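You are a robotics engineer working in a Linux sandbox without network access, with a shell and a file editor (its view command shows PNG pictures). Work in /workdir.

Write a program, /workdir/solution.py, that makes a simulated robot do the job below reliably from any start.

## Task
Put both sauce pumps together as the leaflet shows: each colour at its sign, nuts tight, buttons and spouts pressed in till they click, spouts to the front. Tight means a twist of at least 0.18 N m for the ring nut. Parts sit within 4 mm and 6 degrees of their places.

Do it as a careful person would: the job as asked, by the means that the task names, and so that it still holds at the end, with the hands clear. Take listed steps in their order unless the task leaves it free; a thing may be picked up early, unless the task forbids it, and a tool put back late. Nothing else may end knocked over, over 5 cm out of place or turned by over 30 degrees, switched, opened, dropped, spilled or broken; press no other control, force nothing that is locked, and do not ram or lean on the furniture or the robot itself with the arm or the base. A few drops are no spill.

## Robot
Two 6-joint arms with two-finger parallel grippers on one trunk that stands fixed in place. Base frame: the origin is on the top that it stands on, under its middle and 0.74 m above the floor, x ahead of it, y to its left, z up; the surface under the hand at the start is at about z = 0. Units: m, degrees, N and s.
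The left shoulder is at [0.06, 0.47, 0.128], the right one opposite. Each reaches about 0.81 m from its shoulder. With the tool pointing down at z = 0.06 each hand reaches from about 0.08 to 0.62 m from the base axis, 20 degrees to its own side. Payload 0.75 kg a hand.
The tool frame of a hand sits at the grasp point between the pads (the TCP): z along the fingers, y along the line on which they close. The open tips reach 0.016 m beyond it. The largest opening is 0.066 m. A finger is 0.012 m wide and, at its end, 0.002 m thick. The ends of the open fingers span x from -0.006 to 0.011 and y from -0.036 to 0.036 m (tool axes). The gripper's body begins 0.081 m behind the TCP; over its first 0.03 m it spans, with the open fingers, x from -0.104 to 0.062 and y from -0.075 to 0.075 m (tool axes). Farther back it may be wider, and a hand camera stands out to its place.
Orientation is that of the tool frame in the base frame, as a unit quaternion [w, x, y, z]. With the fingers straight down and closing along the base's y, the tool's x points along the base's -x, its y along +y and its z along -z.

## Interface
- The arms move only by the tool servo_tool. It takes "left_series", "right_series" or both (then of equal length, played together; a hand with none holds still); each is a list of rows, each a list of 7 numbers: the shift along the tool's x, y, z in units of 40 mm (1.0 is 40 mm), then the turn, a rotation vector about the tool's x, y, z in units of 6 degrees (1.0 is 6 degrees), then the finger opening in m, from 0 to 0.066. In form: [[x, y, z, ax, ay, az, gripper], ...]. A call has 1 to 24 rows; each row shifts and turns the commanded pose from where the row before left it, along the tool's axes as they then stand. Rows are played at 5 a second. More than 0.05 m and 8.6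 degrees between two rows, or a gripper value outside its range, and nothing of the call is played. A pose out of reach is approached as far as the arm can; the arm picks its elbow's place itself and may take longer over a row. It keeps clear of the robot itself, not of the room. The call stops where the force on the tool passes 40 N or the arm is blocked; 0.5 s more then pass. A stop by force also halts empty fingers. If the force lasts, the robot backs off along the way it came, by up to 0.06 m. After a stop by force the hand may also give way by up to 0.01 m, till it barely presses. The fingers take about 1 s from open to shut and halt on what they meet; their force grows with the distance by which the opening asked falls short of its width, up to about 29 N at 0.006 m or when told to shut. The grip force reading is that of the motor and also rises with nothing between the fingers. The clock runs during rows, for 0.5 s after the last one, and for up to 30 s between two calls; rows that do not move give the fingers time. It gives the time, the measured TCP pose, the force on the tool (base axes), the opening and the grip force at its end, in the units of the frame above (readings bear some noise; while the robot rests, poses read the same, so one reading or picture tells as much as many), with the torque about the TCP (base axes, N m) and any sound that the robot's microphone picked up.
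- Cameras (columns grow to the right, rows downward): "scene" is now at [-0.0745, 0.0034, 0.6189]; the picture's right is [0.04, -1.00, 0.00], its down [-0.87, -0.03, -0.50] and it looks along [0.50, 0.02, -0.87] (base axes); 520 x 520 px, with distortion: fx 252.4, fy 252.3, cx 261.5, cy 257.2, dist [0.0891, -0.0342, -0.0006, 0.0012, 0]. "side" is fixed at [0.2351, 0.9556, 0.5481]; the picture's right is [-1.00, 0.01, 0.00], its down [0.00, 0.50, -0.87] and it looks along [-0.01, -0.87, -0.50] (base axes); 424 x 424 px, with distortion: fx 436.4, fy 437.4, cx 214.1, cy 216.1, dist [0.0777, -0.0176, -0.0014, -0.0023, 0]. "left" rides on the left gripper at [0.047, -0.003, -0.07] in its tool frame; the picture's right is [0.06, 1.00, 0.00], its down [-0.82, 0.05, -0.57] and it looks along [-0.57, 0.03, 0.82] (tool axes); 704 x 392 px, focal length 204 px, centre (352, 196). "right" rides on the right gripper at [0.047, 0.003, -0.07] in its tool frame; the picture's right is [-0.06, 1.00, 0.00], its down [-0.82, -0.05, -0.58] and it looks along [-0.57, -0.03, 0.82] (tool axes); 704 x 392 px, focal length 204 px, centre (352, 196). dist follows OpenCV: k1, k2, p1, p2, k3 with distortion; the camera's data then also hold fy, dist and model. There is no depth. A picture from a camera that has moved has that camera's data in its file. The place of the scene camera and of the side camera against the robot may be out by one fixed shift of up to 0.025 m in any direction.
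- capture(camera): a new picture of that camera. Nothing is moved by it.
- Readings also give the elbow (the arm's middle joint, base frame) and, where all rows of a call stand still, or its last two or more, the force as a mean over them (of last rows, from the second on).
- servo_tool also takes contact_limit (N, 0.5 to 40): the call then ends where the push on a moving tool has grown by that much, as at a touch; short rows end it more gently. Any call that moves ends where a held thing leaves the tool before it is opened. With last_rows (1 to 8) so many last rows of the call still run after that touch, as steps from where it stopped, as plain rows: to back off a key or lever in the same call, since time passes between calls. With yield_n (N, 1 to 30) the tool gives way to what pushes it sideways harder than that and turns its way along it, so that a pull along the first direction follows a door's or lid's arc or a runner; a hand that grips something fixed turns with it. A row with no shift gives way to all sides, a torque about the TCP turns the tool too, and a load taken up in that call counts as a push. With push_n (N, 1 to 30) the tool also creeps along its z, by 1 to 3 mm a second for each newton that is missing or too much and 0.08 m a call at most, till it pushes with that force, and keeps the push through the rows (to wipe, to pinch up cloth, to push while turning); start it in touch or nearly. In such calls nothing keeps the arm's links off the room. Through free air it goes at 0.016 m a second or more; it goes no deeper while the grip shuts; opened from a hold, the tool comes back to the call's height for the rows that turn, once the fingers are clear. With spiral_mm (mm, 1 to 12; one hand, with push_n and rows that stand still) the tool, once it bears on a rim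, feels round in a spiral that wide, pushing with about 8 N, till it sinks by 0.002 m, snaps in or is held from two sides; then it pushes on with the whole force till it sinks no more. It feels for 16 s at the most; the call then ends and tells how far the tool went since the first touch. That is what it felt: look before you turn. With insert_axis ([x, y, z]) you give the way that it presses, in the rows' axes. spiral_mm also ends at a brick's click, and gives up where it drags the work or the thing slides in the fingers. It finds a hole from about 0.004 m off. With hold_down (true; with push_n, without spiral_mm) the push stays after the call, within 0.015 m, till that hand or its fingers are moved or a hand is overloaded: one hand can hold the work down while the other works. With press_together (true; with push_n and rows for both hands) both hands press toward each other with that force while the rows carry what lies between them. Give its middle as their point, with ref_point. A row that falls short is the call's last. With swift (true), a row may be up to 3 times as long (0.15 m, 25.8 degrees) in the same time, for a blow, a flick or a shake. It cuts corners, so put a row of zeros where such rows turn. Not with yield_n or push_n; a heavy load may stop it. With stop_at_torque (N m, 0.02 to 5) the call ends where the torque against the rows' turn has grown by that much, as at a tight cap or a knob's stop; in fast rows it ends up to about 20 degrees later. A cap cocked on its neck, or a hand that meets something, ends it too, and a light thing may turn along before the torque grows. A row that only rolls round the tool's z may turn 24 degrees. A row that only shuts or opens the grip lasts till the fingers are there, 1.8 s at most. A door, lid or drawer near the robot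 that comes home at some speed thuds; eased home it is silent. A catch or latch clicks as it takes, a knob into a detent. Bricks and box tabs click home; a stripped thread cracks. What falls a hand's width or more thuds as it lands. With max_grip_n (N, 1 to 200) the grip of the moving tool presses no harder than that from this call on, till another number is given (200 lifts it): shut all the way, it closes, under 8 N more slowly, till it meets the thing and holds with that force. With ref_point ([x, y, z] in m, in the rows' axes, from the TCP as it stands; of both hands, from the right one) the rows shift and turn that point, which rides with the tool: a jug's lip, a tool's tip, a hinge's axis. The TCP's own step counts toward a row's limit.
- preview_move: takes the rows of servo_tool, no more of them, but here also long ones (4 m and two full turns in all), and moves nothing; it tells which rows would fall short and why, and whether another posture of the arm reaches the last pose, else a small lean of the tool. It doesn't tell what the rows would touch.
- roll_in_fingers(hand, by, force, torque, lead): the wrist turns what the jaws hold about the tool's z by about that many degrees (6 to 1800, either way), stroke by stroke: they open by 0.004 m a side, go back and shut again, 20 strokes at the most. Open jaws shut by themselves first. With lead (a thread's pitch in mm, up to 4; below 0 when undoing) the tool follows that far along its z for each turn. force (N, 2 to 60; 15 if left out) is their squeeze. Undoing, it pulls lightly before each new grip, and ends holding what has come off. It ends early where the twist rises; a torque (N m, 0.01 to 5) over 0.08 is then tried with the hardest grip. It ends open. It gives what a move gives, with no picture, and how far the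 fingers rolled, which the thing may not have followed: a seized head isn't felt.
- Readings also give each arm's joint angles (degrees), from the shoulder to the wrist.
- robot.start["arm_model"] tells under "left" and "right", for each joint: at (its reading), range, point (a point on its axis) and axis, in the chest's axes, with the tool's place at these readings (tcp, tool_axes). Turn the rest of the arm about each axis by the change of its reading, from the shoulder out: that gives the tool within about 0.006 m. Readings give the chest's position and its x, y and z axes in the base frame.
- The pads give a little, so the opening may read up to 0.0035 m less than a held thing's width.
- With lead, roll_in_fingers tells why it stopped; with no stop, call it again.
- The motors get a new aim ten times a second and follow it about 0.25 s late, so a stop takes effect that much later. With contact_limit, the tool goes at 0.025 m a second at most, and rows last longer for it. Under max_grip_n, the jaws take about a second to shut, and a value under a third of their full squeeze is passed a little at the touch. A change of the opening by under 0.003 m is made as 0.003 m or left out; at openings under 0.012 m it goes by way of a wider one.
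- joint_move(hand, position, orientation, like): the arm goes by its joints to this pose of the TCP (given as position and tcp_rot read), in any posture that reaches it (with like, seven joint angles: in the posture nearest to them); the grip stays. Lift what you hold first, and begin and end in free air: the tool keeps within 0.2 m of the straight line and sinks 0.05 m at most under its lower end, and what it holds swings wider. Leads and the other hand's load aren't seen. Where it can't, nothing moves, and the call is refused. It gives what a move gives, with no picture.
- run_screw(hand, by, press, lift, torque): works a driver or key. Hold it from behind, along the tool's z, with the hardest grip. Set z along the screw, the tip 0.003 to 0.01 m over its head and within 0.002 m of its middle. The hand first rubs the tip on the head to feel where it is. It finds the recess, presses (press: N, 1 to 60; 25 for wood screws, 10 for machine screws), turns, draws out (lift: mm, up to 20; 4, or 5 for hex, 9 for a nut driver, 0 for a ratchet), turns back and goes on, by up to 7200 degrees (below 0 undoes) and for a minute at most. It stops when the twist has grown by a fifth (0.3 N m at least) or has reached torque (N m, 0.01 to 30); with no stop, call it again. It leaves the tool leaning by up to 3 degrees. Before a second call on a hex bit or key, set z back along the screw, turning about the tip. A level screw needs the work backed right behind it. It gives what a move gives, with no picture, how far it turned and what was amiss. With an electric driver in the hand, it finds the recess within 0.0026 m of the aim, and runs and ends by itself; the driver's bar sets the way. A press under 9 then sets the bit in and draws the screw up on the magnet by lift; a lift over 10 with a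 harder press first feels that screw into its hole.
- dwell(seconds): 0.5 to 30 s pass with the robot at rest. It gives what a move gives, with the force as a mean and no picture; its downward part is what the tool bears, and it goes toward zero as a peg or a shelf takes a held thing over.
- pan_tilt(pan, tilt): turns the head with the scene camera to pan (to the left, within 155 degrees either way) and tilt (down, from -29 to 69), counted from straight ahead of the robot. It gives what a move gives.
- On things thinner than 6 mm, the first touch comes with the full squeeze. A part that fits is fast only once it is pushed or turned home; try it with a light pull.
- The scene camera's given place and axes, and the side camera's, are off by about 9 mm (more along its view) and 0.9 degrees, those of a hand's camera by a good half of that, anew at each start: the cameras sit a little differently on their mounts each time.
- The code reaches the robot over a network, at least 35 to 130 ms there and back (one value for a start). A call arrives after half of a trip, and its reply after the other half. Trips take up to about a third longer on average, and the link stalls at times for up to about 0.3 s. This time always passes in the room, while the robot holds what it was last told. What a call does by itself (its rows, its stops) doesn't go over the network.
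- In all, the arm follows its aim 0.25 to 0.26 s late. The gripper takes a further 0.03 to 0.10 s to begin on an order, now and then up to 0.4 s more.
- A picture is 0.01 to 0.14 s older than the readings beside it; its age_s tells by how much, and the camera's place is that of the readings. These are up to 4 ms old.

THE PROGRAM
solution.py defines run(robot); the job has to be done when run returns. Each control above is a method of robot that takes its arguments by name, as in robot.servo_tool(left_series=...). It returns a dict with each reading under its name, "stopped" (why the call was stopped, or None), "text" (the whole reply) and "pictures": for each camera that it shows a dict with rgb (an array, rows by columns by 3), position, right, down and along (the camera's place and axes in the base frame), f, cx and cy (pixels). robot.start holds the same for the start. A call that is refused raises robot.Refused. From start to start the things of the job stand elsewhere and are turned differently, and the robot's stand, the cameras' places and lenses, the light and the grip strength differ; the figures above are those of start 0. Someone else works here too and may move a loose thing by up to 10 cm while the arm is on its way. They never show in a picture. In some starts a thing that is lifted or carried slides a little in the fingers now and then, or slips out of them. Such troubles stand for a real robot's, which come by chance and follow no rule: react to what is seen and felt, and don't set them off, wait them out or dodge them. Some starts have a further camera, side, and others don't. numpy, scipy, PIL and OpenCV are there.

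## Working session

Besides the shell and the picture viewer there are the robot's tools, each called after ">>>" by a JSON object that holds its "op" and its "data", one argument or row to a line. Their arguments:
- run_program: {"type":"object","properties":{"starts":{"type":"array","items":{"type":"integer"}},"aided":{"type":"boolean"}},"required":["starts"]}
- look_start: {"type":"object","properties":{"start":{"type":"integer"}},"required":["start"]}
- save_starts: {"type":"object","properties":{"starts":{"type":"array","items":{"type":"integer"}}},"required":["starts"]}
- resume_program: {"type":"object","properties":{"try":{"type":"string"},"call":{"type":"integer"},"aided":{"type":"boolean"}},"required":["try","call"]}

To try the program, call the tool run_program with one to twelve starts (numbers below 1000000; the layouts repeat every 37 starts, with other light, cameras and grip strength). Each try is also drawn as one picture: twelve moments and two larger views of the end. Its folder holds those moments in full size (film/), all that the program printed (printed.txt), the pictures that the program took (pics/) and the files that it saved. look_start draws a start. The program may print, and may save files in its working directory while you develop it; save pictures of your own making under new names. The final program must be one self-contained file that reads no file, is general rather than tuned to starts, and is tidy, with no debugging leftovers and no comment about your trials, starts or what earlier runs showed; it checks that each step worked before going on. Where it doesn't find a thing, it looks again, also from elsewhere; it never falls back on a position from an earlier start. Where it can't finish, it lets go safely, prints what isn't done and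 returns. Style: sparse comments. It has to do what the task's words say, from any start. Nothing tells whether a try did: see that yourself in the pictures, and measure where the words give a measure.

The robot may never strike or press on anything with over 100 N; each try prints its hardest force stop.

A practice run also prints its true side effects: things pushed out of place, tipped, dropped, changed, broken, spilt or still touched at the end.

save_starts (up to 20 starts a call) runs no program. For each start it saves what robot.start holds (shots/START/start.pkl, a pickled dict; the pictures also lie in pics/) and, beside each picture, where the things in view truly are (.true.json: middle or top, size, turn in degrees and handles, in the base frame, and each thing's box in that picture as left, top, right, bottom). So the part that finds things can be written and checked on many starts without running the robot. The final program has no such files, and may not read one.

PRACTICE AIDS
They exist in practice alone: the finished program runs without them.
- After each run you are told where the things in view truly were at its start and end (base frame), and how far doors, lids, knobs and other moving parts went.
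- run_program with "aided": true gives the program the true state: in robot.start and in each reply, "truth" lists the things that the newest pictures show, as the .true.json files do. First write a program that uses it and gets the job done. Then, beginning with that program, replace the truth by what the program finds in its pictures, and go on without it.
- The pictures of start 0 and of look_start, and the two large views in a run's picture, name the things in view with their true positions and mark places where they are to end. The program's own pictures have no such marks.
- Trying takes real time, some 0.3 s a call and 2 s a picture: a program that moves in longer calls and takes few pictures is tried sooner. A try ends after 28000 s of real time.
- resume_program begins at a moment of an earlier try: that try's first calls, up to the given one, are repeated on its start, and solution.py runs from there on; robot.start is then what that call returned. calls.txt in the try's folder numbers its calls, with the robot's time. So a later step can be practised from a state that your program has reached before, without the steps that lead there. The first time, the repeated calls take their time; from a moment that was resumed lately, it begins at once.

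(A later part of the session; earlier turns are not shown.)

View /workdir/w/a.png

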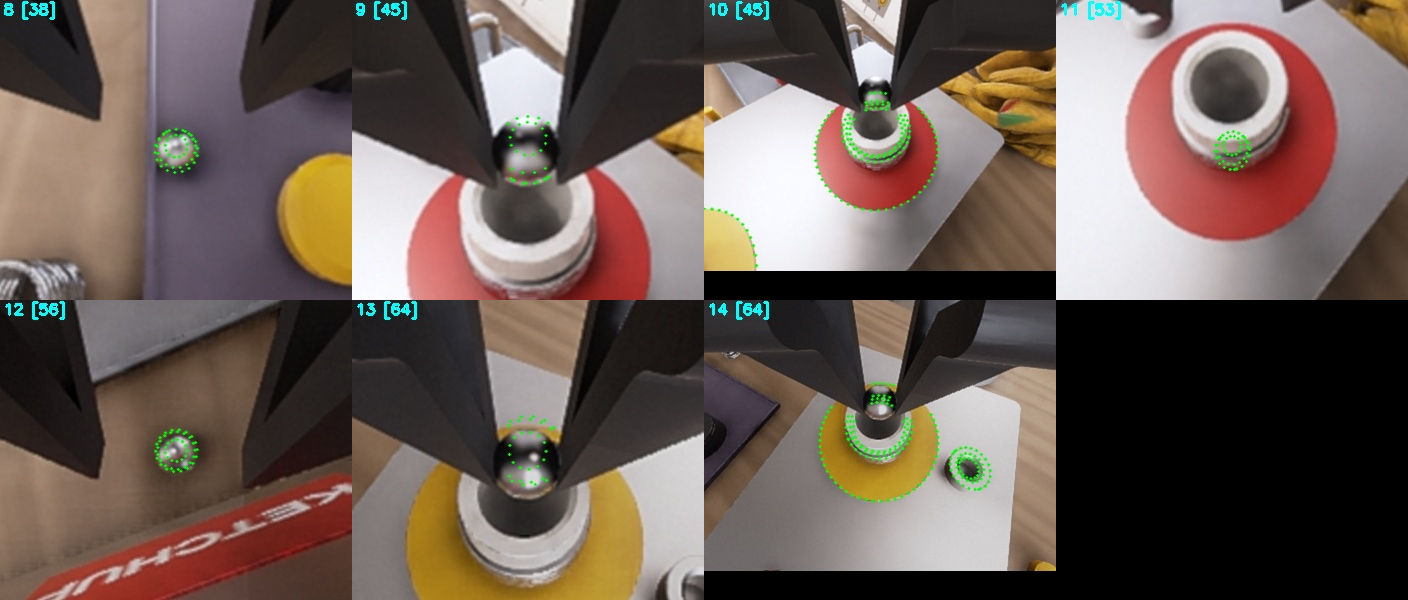

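```bash
cd /workdir; ls src w runs; wc -l src/*
```

```text
runs:
002_start1
004_start0
005_start0
005_start1
006_start0
007_start0
007_start28
008_start0
009_start14
009_start15
009_start19
009_start2
009_start21
009_start26
009_start29
009_start31
009_start34
009_start4
009_start5
009_start8
010_start0
010_start5
011_start5
012_start5
013_start5

src:
a_base.py
c_calib.py
e_parts.py
f_room.py
g_arm.py
h_plan.py
i_job.py

w:
a.png
b.png
b0.pkl
b1.pkl
ba.py
ba2.py
build.sh
c.png
cover.py
d_arm_old.py
dev.py
e_1.py
e_2.py
e_ctl.py
e_geo.py
e_survey.py
fit1.py
kin.py
mont.py
o0.txt
o1.txt
off.py
ov.py
ov0.png
ov1.png
ov2.png
ov3.png
sh.sh
t1.py
t2.py
t3.py
t_ball.py
t_ball2.py
t_cal.py
t_find.py
t_hone.py
t_plan.py
t_room.py
t_survey.py
tab.py
  107 src/a_base.py
  183 src/c_calib.py
  376 src/e_parts.py
  118 src/f_room.py
  248 src/g_arm.py
  101 src/h_plan.py
  170 src/i_job.py
 1303 total
```

```bash
cd /workdir; cat src/a_base.py src/c_calib.py
```

```text
"""Puts two sauce pumps together with a two-armed robot."""
import functools
import itertools

import cv2
import numpy as np
from scipy import ndimage, sparse
from scipy.optimize import least_squares
from scipy.spatial.transform import Rotation

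SIDE = {'left': 1, 'right': -1}
UP = np.array([0.0, 0.0, 1.0])
OPEN = 0.066
rad, deg, norm = np.radians, np.degrees, np.linalg.norm


class Trouble(Exception):
    """A step did not work; it may be tried again."""


# ---------------------------------------------------------------- geometry

def unit(v):
    v = np.asarray(v, float)
    return v / np.maximum(norm(v, axis=-1, keepdims=True), 1e-12)


def dot(a, b):
    return (a * b).sum(-1)


def about(axis, angle):
    """Rotation about a coordinate axis, for one angle or many."""
    c, s = np.cos(angle), np.sin(angle)
    i, j = (axis + 1) % 3, (axis + 2) % 3
    R = np.zeros(np.shape(angle) + (3, 3))
    R[..., axis, axis], R[..., i, i], R[..., j, j], R[..., j, i], R[..., i, j] = 1, c, c, s, -s
    return R


rx, ry, rz = (functools.partial(about, axis) for axis in range(3))


def turn(v):
    return Rotation.from_rotvec(v).as_matrix()


def turn_of(R):
    return Rotation.from_matrix(R).as_rotvec()


def swing(a, b):
    """The shortest rotation that takes direction a to direction b."""
    n = np.cross(a, b)
    return turn(unit(n) * np.arctan2(norm(n), np.dot(a, b)))


def between(a, b):
    return deg(np.arctan2(norm(np.cross(a, b)), np.dot(a, b)))


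def wrap(a):
    return (a + np.pi) % (2 * np.pi) - np.pi


def hand_down(yaw, pitch=0.0, lean=0.0):
    """Tool axes: fingers down, pitched toward the heading yaw, leaned sideways (degrees)."""
    return rz(rad(yaw)) @ ry(-rad(pitch)) @ np.diag([-1.0, 1.0, -1.0]) @ rx(rad(lean))


# ---------------------------------------------------------------- kinematics

UPPER_ARM = np.array([0.0595, 0.0, 0.3])
FOREARM, HAND = 0.3, 0.1998
JOINT_LOW = rad([-110, -33, 26, -150, 12, -168])
JOINT_HIGH = rad([125, 63, 158, 150, 120, 168])


def shoulder(side):
    return np.array([0.06, 0.47 * side, 0.128])


def forward(side, q):
    """TCP, tool axes, elbow and wrist."""
    q = np.moveaxis(q, -1, 0)
    R = rz(-side * q[0]) @ ry(q[1])
    elbow = shoulder(side) + R @ UPPER_ARM
    R = R @ ry(q[2])
    wrist = elbow + FOREARM * R[..., 2]
    R = R @ rz(-side * q[3]) @ ry(q[4]) @ rz(-side * q[5])
    return wrist + HAND * R[..., 2], R, elbow, wrist


def inverse(side, p, R, slack=0.0):
    """Joint angles with the elbow up; NaN where the pose is out of reach."""
    x, y, z = np.moveaxis(p - HAND * R[..., 2] - shoulder(side), -1, 0)
    a, b, d = norm(UPPER_ARM), FOREARM, np.sqrt(x * x + y * y + z * z)
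    bend, heading = np.arctan2(UPPER_ARM[0], UPPER_ARM[2]), np.arctan2(y, x)
    q1 = np.arccos(z / d) - np.arccos(np.clip((a * a + d * d - b * b) / (2 * a * d), -1, 1)) - bend
    q2 = np.pi - np.arccos(np.clip((a * a + b * b - d * d) / (2 * a * b), -1, 1)) + bend
    M = np.swapaxes(rz(heading) @ ry(q1 + q2), -1, -2) @ R
    q = np.stack([-side * heading, q1, q2, -side * np.arctan2(M[..., 1, 2], M[..., 0, 2]),
                  np.arccos(np.clip(M[..., 2, 2], -1, 1)), -side * np.arctan2(M[..., 2, 1], -M[..., 2, 0])], -1)
    within = ((q > JOINT_LOW - slack) & (q < JOINT_HIGH + slack)).all(-1) & (np.hypot(x, y) > 0.12)
    return np.where(within[..., None], q, np.nan)


# ---------------------------------------------------------------- pictures and calibration

# Corners of a finger's two sections: x, distance outward from the pad, z.
FINGER = [np.array([[-2, 0, 16.5], [10, 0, 16.5], [-2, 2, 16.5], [10, 2, 16.5],
                    [-19, 7, -38], [22, 7, -38], [-19, 24, -38], [22, 24, -38]]) / 1000,
          np.array([[-19, 7, -38], [22, 7, -38], [-19, 24, -38], [22, 24, -38], [30, 9, -47], [30, 31, -47],
                    [32, 60, -58], [-25, 60, -58], [-25, 8, -58], [36, 8, -58]]) / 1000]


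def pick(image, uv):
    """The image's values at pixel positions of any shape."""
    flat = uv.reshape(-1, 2).astype(np.float32)
    grid = np.resize(flat, (-(-len(flat) // 512), 512, 2)) if len(flat) else np.zeros((1, 1, 2), np.float32)
    values = cv2.remap(image, grid, None, cv2.INTER_LINEAR)
    return values.reshape(-1, *image.shape[2:])[:len(flat)].reshape(uv.shape[:-1] + image.shape[2:])


def blur(image, sigma):
    return cv2.GaussianBlur(image, (0, 0), sigma)


class View:
    """A hand camera's picture with the place from which it was taken."""

    def __init__(self, picture, side, q, opening):
        self.rgb = np.ascontiguousarray(picture['rgb'], np.uint8)
        self.side, self.q, self.opening = side, q, opening
        self.f = float(picture['f'])
        self.centre = np.array([picture['cx'] - 0.5, picture['cy'] - 0.5])
        u, _, w = np.linalg.svd(np.array([picture['right'], picture['down'], picture['along']], float).T)
        self.told = np.array(picture['position'], float), u @ w
        self.place(np.zeros(15))

    def placed(self, errors):
        """True camera and tool poses, given the errors of the joints' zeros, the camera's mount and the arm's foot."""
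        p0, R0 = forward(self.side, self.q)[:2]
        p1, R1 = forward(self.side, self.q + errors[:6])[:2]
        p1, D = p1 + errors[12:], R1 @ R0.T
        return p1 + D @ (self.told[0] - p0) + R1 @ errors[6:9], D @ self.told[1] @ turn(errors[9:12]), (p1, R1)

    def place(self, errors):
        self.C, self.R, self.hand = self.placed(errors)
        self.free = self.free_mask(2)

    def project(self, points):
        P = (points - self.C) @ self.R
        return self.f * P[..., :2] / np.maximum(P[..., 2:], 0.004) + self.centre

    def shows(self, points, blockers):
        shown = (pick(self.free, self.project(points)) > 0) & ((points - self.C) @ self.R[:, 2] > 0.02)
        for thing in blockers:
            shown[shown] = ~thing.hides(points[shown], self.C)
        return shown

    def free_mask(self, margin):
        """1 where the picture shows the room and not the hand's own fingers."""
        mask = np.ones(self.rgb.shape[:2], np.uint8)
        for sign, corners in itertools.product((-1, 1), FINGER):
            corners = (corners + [0, self.opening / 2, 0]) * [1, sign, 1]
            uv = self.project(self.hand[0] + corners @ self.hand[1].T)
            cv2.fillConvexPoly(mask, cv2.convexHull(np.round(uv).astype(np.int32)), 0)
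        mask[[0, -1]] = mask[:, [0, -1]] = 0
        return cv2.erode(mask, np.ones((2 * margin + 1,) * 2, np.uint8))

    def tone(self):
        return blur(np.sqrt(self.rgb.astype(np.float32) + 4), 0.6)

    def whiteness(self):
        return blur(self.tone.min(2), 0.6)

    def gradients(self):
        """Edge direction as a doubled angle, and edge strength, in units of the picture's grain."""
        gx, gy = (cv2.Scharr(self.tone, -1, *d, scale=1 / 32) for d in ((1, 0), (0, 1)))
        xx, yy, xy = (gx * gx).sum(2), (gy * gy).sum(2), (gx * gy).sum(2)
        return np.dstack([xx - yy, 2 * xy, xx + yy]) / np.float32(0.015 + 4 * np.median(xx + yy))

    def texture(self):
        return np.log1p(blur(self.gradients[..., 2], 0.8))

    def lines(self):
        g = self.gradients
        return blur(g[..., :2] / (g[..., 2:] + 1), 0.8)

    def looks(self):
        """How well each pixel suits each finish, from 0 to 1."""
        rgb = blur(self.rgb.astype(np.float32), 0.8) + 4
        fingers = rgb[self.free == 0][::7]
        r, g, b = np.moveaxis(rgb / np.median(fingers / fingers[:, 1:2], 0).astype(np.float32), 2, 0)
        light = (r + g + b) / 3
        looks = {'red': ramp(r / np.maximum(g, b), 1.45, 1.9),
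                 'yellow': ramp(g / b, 1.6, 2.0) * ramp(g / r, 0.55, 0.68),
                 'wood': ramp(r / b, 1.12, 1.25) * ramp(b / g, 0.5, 0.6) * ramp(g / b, 1.0, 1.08),
                 'black': ramp(cv2.medianBlur(np.uint8(np.minimum(light, 255)), 25) / light, 1.3, 2.5),
                 'chrome': ramp(blur(self.texture, 1.2), 0.5, 2.4)}
        glint = cv2.dilate(self.whiteness, np.ones((3, 3))) - cv2.medianBlur(np.uint8(15 * self.whiteness), 21) / 15
        looks['shine'] = looks['chrome'] * ramp(blur(glint, 1.2), 0.5, 3)
        return {finish: np.uint8(255 * share) for finish, share in looks.items()}


def ramp(x, low, high):
    return np.clip((x - low) / (high - low), 0, 1)


def match_features(views):
    """Pixel pairs that show the same spot: view numbers a, b and the pixels in each."""
    sift = cv2.SIFT_create(1500, contrastThreshold=0.012)
    found = []
    for v in views:
        keys, d = sift.detectAndCompute(cv2.cvtColor(v.rgb, cv2.COLOR_RGB2GRAY), v.free_mask(14))
        d = np.zeros((0, 128), np.float32) if d is None else d
        found.append((np.array([k.pt for k in keys]).reshape(-1, 2) - 0.25,
                      np.sqrt(d / (d.sum(1, keepdims=True) + 1e-6))))
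    pairs = []
    for a, b in itertools.combinations(range(len(views)), 2):
        (ua, da), (ub, db) = found[a], found[b]
        if min(len(ua), len(ub)) < 10:
            continue
        alike = da @ db.T
        own, best = np.arange(len(ua)), alike.argmax(1)
        first, mutual = alike[own, best], alike.argmax(0)[best] == own
        alike[own, best] = 0
        keep = mutual & (1 - first < 0.75 ** 2 * (1 - alike.max(1)))
        if keep.sum() >= 6:
            pairs.append(np.c_[np.tile([a, b], (keep.sum(), 1)), ua[keep], ub[best[keep]]])
    if not pairs:
        raise Trouble('the pictures have nothing in common')
    pairs = np.vstack(pairs)
    return pairs[:, 0].astype(int), pairs[:, 1].astype(int), pairs[:, 2:4], pairs[:, 4:]


ERROR_SPREAD = np.r_[rad([1, 0.6, 0.6, 3, 3, 3]), 0.006, 0.003, 0.007, rad([0.4] * 3), 0.003, 0.003, 0.002]
READING_NOISE = np.r_[[0.0002] * 3, rad([0.035] * 3)]


def calibrate(views, pairs):
    """Fits both arms' errors so that the rays of matched pixels meet.

    Places the views and returns the errors by side and the points that were seen."""
    ia, ib, ua, ub = pairs
    n, m, f = len(views), len(ERROR_SPREAD), views[0].f
    la, lb = (unit(np.c_[(u - views[0].centre) / f, np.ones(len(u))]) for u in (ua, ub))
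    errors, noise = np.zeros((2, m)), np.zeros((n, 6))
    prior = 1 / np.r_[np.tile(ERROR_SPREAD, 2), np.tile(READING_NOISE, n)] ** 2
    columns = np.c_[ia[:, None] * 6 + np.arange(6), ib[:, None] * 6 + np.arange(6)]
    crowd = np.bincount(ia * n + ib)[ia * n + ib]
    chain = np.c_[np.zeros((6 * n, 2 * m)), np.eye(6 * n)]
    for rounds, scale in enumerate(np.r_[np.geomspace(25, 0.6, 16), [0.5] * 8]):
        for i, v in enumerate(views):
            k = int(v.side < 0)
            C, R, _ = v.placed(errors[k])
            for j in range(m if rounds % 6 == 0 else 0):
                C1, R1, _ = v.placed(errors[k] + 1e-5 * np.eye(m)[j])
                chain[6 * i:6 * i + 6, m * k + j] = np.r_[C1 - C, turn_of(R1 @ R.T)] / 1e-5
            v.C, v.R = C + noise[i, :3], turn(noise[i, 3:]) @ R
        Cs, Rs = np.array([v.C for v in views]), np.array([v.R for v in views])
        a, b = np.einsum('nij,nj->ni', Rs[ia], la), np.einsum('nij,nj->ni', Rs[ib], lb)
        t, ab = Cs[ib] - Cs[ia], np.cross(a, b)
        bt, ta = np.cross(b, t), np.cross(t, a)
        spread = np.sqrt(dot(bt, bt) * la[:, 2] ** 2 + dot(ta, ta) * lb[:, 2] ** 2) / f + 1e-9
        miss, sine2 = dot(t, ab) / spread, dot(ab, ab) + 1e-9
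        far_a, far_b = -dot(bt, ab) / sine2, dot(ta, ab) / sine2
        valid = (far_a > 0.06) & (far_b > 0.06) & (norm(t, axis=1) > 0.03)
        weight = valid / (1 + (miss / scale) ** 2) ** 2 / scale ** 2 / (1 + crowd / 100)
        by_t = ab - t * (dot(t, ab) / np.maximum(dot(t, t), 1e-9))[:, None]
        J = np.c_[-by_t, np.cross(a, bt), by_t, np.cross(b, ta)] / spread[:, None]
        J = sparse.csr_matrix((J.ravel(), columns.ravel(), np.arange(len(J) + 1) * 12), (len(J), 6 * n))
        H = chain.T @ (J.T @ sparse.diags(weight) @ J).toarray() @ chain + np.diag(prior)
        x = np.r_[errors.ravel(), noise.ravel()]
        x = x - np.linalg.solve(H, chain.T @ (J.T @ (weight * miss)) + prior * x)
        errors, noise = x[:2 * m].reshape(2, m), x[2 * m:].reshape(n, 6)
    for v in views:
        v.place(errors[int(v.side < 0)])
    good = valid & (np.abs(miss) < 0.7) & (sine2 > 0.03)
    points = (Cs[ia] + a * far_a[:, None] + Cs[ib] + b * far_b[:, None])[good] / 2
    return {1: errors[0], -1: errors[1]}, points
```

```bash
cd /workdir; cat src/e_parts.py
```

```text
# ---------------------------------------------------------------- shapes (given in mm)

def circle(n):
    a = (np.arange(n) + 0.5) * 2 * np.pi / n
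    return np.c_[np.cos(a), np.sin(a), 0 * a]


def spaced(a, b, step):
    n = max(int(norm(np.subtract(b, a)) / step), 1)
    return a + np.subtract(b, a) * (np.arange(n)[:, None] + 0.5) / n


class Block:
    """A box or a cylinder that the arms keep clear of."""

    def __init__(self, middle, half, R=np.eye(3)):
        self.middle, self.half, self.R = np.array(middle, float), np.array(half, float), R

    def distance(self, points):
        d = np.abs((points - self.middle) @ self.R)
        if len(self.half) == 2:
            d = np.stack([np.hypot(d[..., 0], d[..., 1]), d[..., 2]], -1)
        d = d - self.half
        return norm(np.maximum(d, 0), axis=-1) + np.minimum(d.max(-1), 0)


def post(x, y, radius, top, bottom=0.0):
    return Block([x, y, (top + bottom) / 2], [radius, (top - bottom) / 2])


class Solid:
    """A body of revolution; its profile runs from the bottom's middle outward, up, and into the bore."""
    round = True

    def __init__(self, profile):
        self.r, self.z = np.array(profile, float).T / 1000
        self.normals = unit(np.c_[np.diff(self.z), -np.diff(self.r)])
        self.radius, self.bottom, self.height = self.r.max(), self.z.min(), self.z.max()
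        self.outside = slice(0, self.z.argmax() + 1)
        corners = np.c_[self.r, self.z][self.outside]
        rings = np.vstack([corners, *(spaced(a, b, 0.012) for a, b in zip(corners, corners[1:]) if b[1] - a[1] > 0.02)])
        self.cloud = np.vstack([circle(12) * r + z * UP for r, z in rings if r])
        self.blocks = [post(0, 0, self.r[k:k + 2].max(), self.z[k + 1], self.z[k])
                       for k in range(self.outside.stop - 1) if self.z[k + 1] > self.z[k]]

    def hides(self, points, eye):
        r, z = self.r[self.outside] - 0.0004, self.z[self.outside]
        ray = eye - points
        t = (z - points[:, 2:]) / (ray[:, 2:] + 1e-12)
        through = norm(points[:, None, :2] + t[..., None] * ray[:, None, :2], axis=2) < r
        nearest = points + ray * np.clip(-dot(points[:, :2], ray[:, :2]) / (dot(ray[:, :2], ray[:, :2]) + 1e-12), 0, 1)[:, None]
        inside = norm(nearest[:, :2], axis=1) < np.interp(nearest[:, 2], z, r, 0, 0)
        return (through & (t > 0.001) & (t < 1)).any(1) | (inside & (norm(nearest - points, axis=1) > 1e-4))

    def edges(self, eye):
        """Points and directions of the creases and outlines that show from eye."""
        found, far, bearing = [], norm(eye[:2]), np.arctan2(eye[1], eye[0])
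        for k in range(1, len(self.r) - 1):
            r, z, (a, b) = self.r[k], self.z[k], self.normals[k - 1:k + 1]
            out = circle(int(8 + r * 1300))
            facing = np.c_[out @ eye - r, np.full(len(out), eye[2] - z)] @ np.c_[a, b] > 0
            out = out[facing.any(1) if a[0] * b[1] > a[1] * b[0] else facing.all(1)]
            found.append((out * r + z * UP, np.cross(UP, out), k < self.outside.stop))
            if k + 1 < self.outside.stop and b[0] > 0.5 and self.z[k + 1] - z > 0.003:
                cos = (r - b[1] * (eye[2] - z) / b[0]) / (far + 1e-9)
                for angle in bearing + np.array([-1, 1]) * np.arccos(cos) if abs(cos) < 1 else ():
                    out = np.array([np.cos(angle), np.sin(angle), 0])
                    ends = out * r + z * UP, out * self.r[k + 1] + self.z[k + 1] * UP
                    line = spaced(*ends, 0.003)
                    found.append((line, 0 * line + unit(ends[1] - ends[0]), True))
        points, along = (np.vstack([f[i] for f in found]) for i in (0, 1))
        shown = ~(np.concatenate([np.full(len(f[0]), f[2]) for f in found]) & self.hides(points, eye))
        return points[shown], along[shown]


class Tube:
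    round = False

    def __init__(self, line, radius):
        line = np.array([(u, 0, z) for u, z in line]) / 1000
        self.spine = np.vstack([spaced(a, b, 0.003) for a, b in zip(line, line[1:])])
        self.along = unit(ndimage.gaussian_filter1d(np.gradient(self.spine, axis=0), 0.8, 0, mode='nearest'))
        self.cloud = np.vstack([self.spine[::2] + d * radius / 1000 for d in (*circle(4), UP, -UP)] + [np.zeros(3)])
        self.radius, self.bottom, self.height = radius / 1000, 0.0, line[:, 2].max() + radius / 1000
        self.blocks = [Block((a + b) / 2, [self.radius, norm(b - a) / 2 + 0.002], swing(UP, unit(b - a)))
                       for a, b in zip(line, line[1:])]

    def hides(self, points, eye):
        ray, to = unit(eye - points)[:, None], self.spine - points[:, None]
        return ((norm(np.cross(to, ray), axis=2) < 0.85 * self.radius) & (dot(to, ray) > self.radius)).any(1)

    def edges(self, eye):
        aside = np.cross(self.along, unit(eye - self.spine))
        keep = np.tile(norm(aside, axis=1) > 0.3, 2)
        points = np.vstack([self.spine + sign * self.radius * unit(aside) for sign in (-1, 1)])
        keep &= ~self.hides(points, eye)
        return points[keep], np.tile(self.along, (2, 1))[keep]


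class Stand:
    """Origin on the top plate's middle; x runs from the red sign to the yellow one, the front is at -y."""
    round = False
    HALF, HEIGHT = np.array([0.127, 0.072]), 0.1257
    NECKS = {'red': np.array([-0.06, 0.015, 0]), 'yellow': np.array([0.06, 0.015, 0])}
    TO_SOCKET = np.array([0, -0.057, 0])
    NECK = Solid([(0, 0), (20.5, 0), (20.5, 15.3), (18, 15.3), (16.2, 13.3), (16.2, 0)])
    SOCKET = Solid([(0, 0), (11, 0), (11, 13.3), (7.5, 13.3), (5.5, 11.3), (5.5, 0)])
    blocks = [Block([0, 0, -HEIGHT / 2], [*HALF, HEIGHT / 2]), *(post(x, 0.015, 0.0215, 0.0153) for x in (-0.06, 0.06)),
              *(post(x, -0.042, 0.011, 0.0133) for x in (-0.06, 0.06))]

    def hides(self, points, eye):
        low, high = np.r_[-self.HALF, -self.HEIGHT], np.r_[self.HALF, -0.001]
        a, b = ((corner - points) / (eye - points + 1e-12) for corner in (low, high))
        return np.maximum(np.minimum(a, b).max(1), 0) < np.minimum(np.maximum(a, b).min(1), 1)

    def edges(self, eye):
        found = []
        for neck in self.NECKS.values():
            out = circle(60)
            out = out[~self.NECK.hides(out * 0.04, eye - neck)]
            found.append((neck + out * 0.04, np.cross(UP, out)))
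            for solid, at in ((self.NECK, neck), (self.SOCKET, neck + self.TO_SOCKET)):
                points, along = solid.edges(eye - at)
                found.append((at + points[points[:, 2] > 0.011], along[points[:, 2] > 0.011]))
        return tuple(np.vstack([f[i] for f in found]) for i in (0, 1))


class Tray:
    HALF, FLOOR, RIM = 0.12, 0.008, 0.013
    blocks = [Block(rz(a) @ [0.1175, 0, 0.0065], [0.0025, 0.12, 0.0065], rz(a)) for a in rad([0, 90, 180, 270])]
    blocks.append(Block([0, 0, 0], [HALF, HALF, FLOOR - 0.002]))

    def edges(self, eye):
        side = spaced([self.HALF, -self.HALF, 0], [self.HALF, self.HALF, 0], 0.008)
        sides = [rz(a) for a in rad([0, 90, 180, 270])]
        return (np.vstack([side @ R.T + UP * (0.003 if eye @ R[:, 0] > self.HALF else self.RIM) for R in sides]),
                np.vstack([0 * side + R[:, 1] for R in sides]))


class Kind:
    """A sort of part: its shape, its finish, points inside it that show the finish, and whether it may lie."""

    def __init__(self, name, shape, finish, marrow, may_lie=False):
        self.name, self.shape, self.finish, self.may_lie = name, shape, finish, may_lie
        self.marrow = np.array(marrow, float) / 1000
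        self.core = self.marrow[0]

    def stances(self, lying):
        """Ways to rest: the part's axes, and the height of its core over the floor."""
        if not lying:
            return [(rz(a), self.core[2] - self.shape.bottom) for a in rad([0] if self.shape.round else np.arange(0, 360, 8))]
        tip = np.pi / 2 + (rad(8.8) if 'plunger' in self.name else 0)
        lift = -((self.shape.cloud - self.core) @ ry(tip).T)[:, 2].min()
        return [(rz(a) @ ry(tip), lift) for a in rad(np.arange(0, 360, 12))]


def axial(*heights):
    return [(0, 0, z) for z in heights]


PLUNGER = Solid([(0, 0), (13, 0), (13, 12), (5, 12), (5, 64), (0, 64)])
BUTTON = Solid([(0, 0), (12, 0), (12, 12), (19, 12), (19, 24), (15, 28), (0, 28)])
KINDS = {kind.name: kind for kind in [
    Kind('barrel', Solid([(0, 0), (14, 0), (16, 2), (16, 80), (19, 80), (19, 92), (13.8, 92), (13.4, 80)]),
         'chrome', [(0, 0, 91), *(circle(6) * 16 + 91 * UP)], True),
    Kind('ball', Solid([(0, -8), (4, -7), (7, -4), (8, 0), (7, 4), (4, 7), (0, 8)]), 'shine', axial(0)),
    Kind('spring', Solid([(0, 0), (13, 0), (13, 50), (10.6, 50), (10.6, 0)]), 'chrome', axial(25, 10, 40), True),
    Kind('nut', Solid([(0, 0), (26, 0), (26, 28), (5.2, 28), (5.2, 0)]), 'black', axial(27)),
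    Kind('spout', Tube([(0, 24), (0, 50), (4, 60), (13, 67), (58, 68), (68, 62), (75, 43)], 5), 'chrome',
         [(35, 0, 67.5), (0, 0, 45), (13, 0, 67), (58, 0, 68), (72, 0, 52)]),
    *(Kind(f'{colour} plunger', PLUNGER, colour, axial(6, 25, 40, 55), True) for colour in Stand.NECKS),
    *(Kind(f'{colour} button', BUTTON, colour, [(0, 0, 20), (11, 0, 20), (-11, 0, 20), (0, 11, 20), (0, -11, 20)])
      for colour in Stand.NECKS)]}


class Thing:
    """A shape at a place."""

    def __init__(self, shape, p, R, kind=None):
        self.shape, self.p, self.R, self.kind = shape, np.array(p, float), R, kind
        self.score = 0.0

    def at(self, local):
        return self.p + np.asarray(local) @ self.R.T

    @property
    def blocks(self):
        return [Block(self.at(b.middle), b.half, self.R @ b.R) for b in self.shape.blocks]

    def hides(self, points, eye):
        return self.shape.hides((points - self.p) @ self.R, (eye - self.p) @ self.R)

    def edges(self, view, blockers):
        """Edge points in the room, and their directions in the picture."""
        points, along = self.shape.edges((view.C - self.p) @ self.R)
        points = self.at(points)
        shown = view.shows(points, blockers)
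        points, along = points[shown], along[shown] @ self.R.T
        return points, unit(view.project(points + 1e-4 * along) - view.project(points))


# ---------------------------------------------------------------- finding things

def doubled(direction):
    """The doubled angle of the normal to an edge that runs this way."""
    x, y = direction[..., 0], direction[..., 1]
    return np.stack([y * y - x * x, -2 * x * y], -1)


def watching(views, point, blockers, most=9):
    views = [v for v in views if norm(v.C - point) < 0.6 and v.shows(point[None], blockers)[0]]
    return sorted(views, key=lambda v: norm(v.C - point))[:most]


def edge_score(thing, views, blockers, shifts=np.zeros((1, 3))):
    """How well the thing's edges match the pictures at each of these shifts, from 0 to 1."""
    total, count = np.zeros(len(shifts)), 40
    for v in views:
        points, along = thing.edges(v, blockers)
        total += dot(pick(v.lines, v.project(points + shifts[:, None])), doubled(along)).sum(1)
        count += len(points)
    return total / count


def ranked(values, first, last):
    return np.sort(values.reshape(len(values), -1), 1)[:, first:last].mean(1)


def ball_score(middles, views):
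    """How much a ball at each of these places would stand out by its gleam and its reflections."""
    total = 0
    for v in views:
        rings = np.array([1.5, 3, 4.5, 6, 8, 10, 13])[:, None, None] / 1000 * circle(12) @ swing(UP, unit(middles[0] - v.C)).T
        uv = v.project(middles[:, None, None] + rings)
        white, texture = pick(v.whiteness, uv), pick(v.texture, uv)
        gleam = white[:, :3].mean((1, 2)) - ranked(white[:, 4], 3, 12)
        glint = ranked(white[:, :4], -6, None) - ranked(white[:, 5:], -6, -3)
        busy = ranked(texture[:, 1:4], 0, 27) - ranked(texture[:, 6], 4, 11)
        total += np.clip(np.c_[gleam / 4, glint / 4, busy / 2.5], -1, 1) @ [0.4, 0.35, 0.25]
    return total / (len(views) + 1)


def finish_score(thing, views, blockers):
    points = thing.at(thing.kind.marrow)
    values = np.concatenate([pick(v.looks[thing.kind.finish], v.project(points))[v.shows(points, blockers)] for v in views])
    return values.sum() / 255 / (len(values) + 1)


def fit(thing, views, blockers, spread, capture=(0.002, 0.001, 0.0005, 0.0005), frame=np.eye(3), pivot=None):
    """Moves the thing onto the edges in the pictures. spread: how far it may shift and turn about the frame's axes."""
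    p0, R0, x = thing.p, thing.R, np.zeros(6)
    pivot = thing.at(thing.kind.core if thing.kind else np.zeros(3)) if pivot is None else pivot
    for reach in capture:
        J, miss, weight = [np.zeros((0, 6))], [[]], [[]]
        for v in views:
            points, along = thing.edges(v, blockers)
            if len(points) < 4:
                continue
            normal = along[:, ::-1] * [-1, 1]
            sigma = max(reach * v.f / norm(pivot - v.C), 0.8)
            steps = np.arange(-np.ceil(2.5 * sigma), np.ceil(2.5 * sigma) + 0.1, 0.5)
            uv = v.project(points)[:, None] + steps[:, None] * normal[:, None]
            strength = np.sqrt(np.maximum(dot(pick(v.gradients, uv)[..., :2], doubled(along)[:, None]), 0))
            left, middle, right = strength[:, :-2], strength[:, 1:-1], strength[:, 2:]
            appeal = (middle > left) * (middle >= right) * pick(v.free, uv[:, 1:-1]) * middle / (middle + 3)
            appeal = appeal * np.exp(-0.5 * (steps[1:-1] / sigma) ** 2)
            best = np.arange(len(points)), appeal.argmax(1)
            a, b, c = left[best], middle[best], right[best]
            offset = steps[1:-1][best[1]] + 0.25 * (c - a) / np.maximum(2 * b - a - c, 1e-6)
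            P = (points - v.C) @ v.R
            by_point = v.f / P[:, 2:] * np.c_[normal, -dot(normal, P[:, :2]) / P[:, 2]] @ v.R.T
            J.append(np.c_[by_point @ frame, np.cross(points - pivot - frame @ x[:3], by_point) @ frame] / sigma)
            miss.append(np.clip(offset, -9 * sigma, 9 * sigma) / sigma)
            weight.append((appeal[best] > 0) * (b / (b + 1.5)) ** 2)
        J, miss, weight, step = np.vstack(J), np.concatenate(miss), np.concatenate(weight), np.zeros(6)
        prior = 1 / np.asarray(spread) ** 2
        for scale in (1.5, 1.0, 0.6, 0.6):
            w = weight / (1 + ((miss - J @ step) / scale) ** 2) ** 2
            step = np.linalg.solve(J.T @ (w[:, None] * J) + np.diag(prior), J.T @ (w * miss) - prior * x)
        x = x + step
        D = turn(frame @ x[3:])
        thing.p, thing.R = pivot + frame @ x[:3] + D @ (p0 - pivot), D @ R0


def grid(xs, ys, zs):
    return np.stack(np.meshgrid(xs, ys, zs, indexing='ij'), -1)


def finish_map(views, finish, points, blockers):
    """How much of a finish the pictures agree on at these points, and how many of them show each point."""
    flat = points.reshape(-1, 3)
    total, count = np.zeros((2, len(flat)))
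    for v in views:
        near = np.flatnonzero(norm(flat - v.C, axis=1) < 0.55)
        near = near[v.shows(flat[near], blockers)]
        total[near] += pick(v.looks[finish], v.project(flat[near])) / 255
        count[near] += 1
    return (total / (count + 0.7)).reshape(points.shape[:-1]), count.reshape(points.shape[:-1])


def find_stand(views):
    points = grid(np.arange(0.03, 0.55, 0.004), np.arange(-0.4, 0.4, 0.004), [Stand.HEIGHT])[:, :, 0]
    radius = np.hypot(*np.mgrid[-13:14, -13:14]) * 0.004
    ring, beyond = (radius > 0.026) & (radius < 0.038), (radius > 0.043) & (radius < 0.052) | (radius < 0.014)
    best = {}
    for colour in Stand.NECKS:
        match = cv2.filter2D(finish_map(views, colour, points, [])[0], -1, ring / ring.sum() - beyond / beyond.sum())
        peaks = match == ndimage.maximum_filter(match, 9)
        best[colour] = sorted(zip(match[peaks], map(tuple, points[peaks])), reverse=True)[:5]
    pairs = [(min(a, b), np.array(red), np.array(yellow)) for a, red in best['red'] for b, yellow in best['yellow']
             if abs(norm(np.subtract(red, yellow)) - 0.12) < 0.012]
    score, red, yellow = max(pairs, key=lambda pair: pair[0], default=(0, 0, 0))
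    if score < 0.25:
        raise Trouble('the stand is not in sight')
    R = rz(np.arctan2(*(yellow - red)[1::-1]))
    stand = Thing(Stand(), red - R @ Stand.NECKS['red'], R)
    fit(stand, [v for v in views if v.C[2] > 0.2], [], [0.005] * 3 + [0.005, 0.005, 0.05], (0.003, 0.002, 0.001, 0.0005, 0.0005))
    return stand


FLOORS = (0.0, 0.008)
LOOSE = np.r_[0.004, 0.004, 0.003, rad([1.5, 1.5, 8])]


def settle(kind, seed, views, blockers, floor, lying):
    """The best way for a part to rest with its core near the seed."""
    span = np.arange(-0.009, 0.01, 0.002 if kind.name == 'ball' else 0.003)
    lengthwise = np.arange(-0.024, 0.025, 0.003) if lying or not kind.shape.round else span
    tried = []
    for R, height in kind.stances(lying):
        heading = R[:, 2 if lying else 0]
        shifts = grid(lengthwise, span, FLOORS).reshape(-1, 3) @ rz(np.arctan2(heading[1], heading[0])).T
        thing = Thing(kind.shape, np.r_[seed[:2], floor + height] - R @ kind.core, R, kind)
        scores = ball_score(thing.at(kind.core) + shifts, views) if kind.name == 'ball' else edge_score(thing, views[:5], blockers, shifts)
        thing.p, thing.score = thing.p + shifts[scores.argmax()], scores.max()
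        tried.append(thing)
    return max(tried, key=lambda thing: thing.score * (0.1 + finish_score(thing, views, blockers)))


def refine(thing, views, blockers):
    kind = thing.kind
    if kind.name == 'ball':
        shifts = grid(*[np.arange(-0.002, 0.0021, 0.0005)] * 2, [-0.001, 0, 0.001]).reshape(-1, 3)
        scores = ball_score(thing.at(kind.core) + shifts, views)
        thing.p, thing.score = thing.p + shifts[scores > scores.max() - 0.03].mean(0), scores.max()
    else:
        fit(thing, views, blockers, LOOSE)
        thing.score = edge_score(thing, views, blockers)[0]
        thing.marks = thing.score, finish_score(thing, views, blockers), len(views)
        thing.score *= np.sqrt(finish_score(thing, views, blockers))


def search(kind, views, blockers, taken, area, floor, lying, tries):
    """Likely places of a part within area (x from, to, y from, to) and outside the taken blocks, the best first."""
    height = floor + kind.stances(lying)[0][1]
    points = grid(np.arange(*area[:2], 0.004), np.arange(*area[2:], 0.004), height + np.array(FLOORS))
    share = finish_map(views, kind.finish, points, blockers)[0].max(2)
    size = {'ball': 0.8, 'nut': 0.5, 'barrel': 3.5}.get(kind.name, 1.5)
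    share = blur(share, size) - 0.8 * blur(share, 1.5 * size + 2)
    peaks = (share == ndimage.maximum_filter(share, 5)) & (share > 0.02)
    seeds = points[:, :, 1][peaks][np.argsort(-share[peaks])]
    found = []
    for seed in seeds[gap(seeds, taken) > 0.002][:tries]:
        near = watching(views, seed, blockers)
        if near:
            found.append(settle(kind, seed, near, blockers, floor, lying))
            refine(found[-1], near, blockers)
            found[-1].rank = len(found)
    found = [thing for thing in found if gap(thing.at(kind.marrow), taken).min() > 0.002]
    return sorted(found, key=lambda thing: -thing.score)


def gap(points, blocks):
    return np.min([b.distance(points) for b in blocks] + [np.ones(points.shape[:-1])], 0)
```

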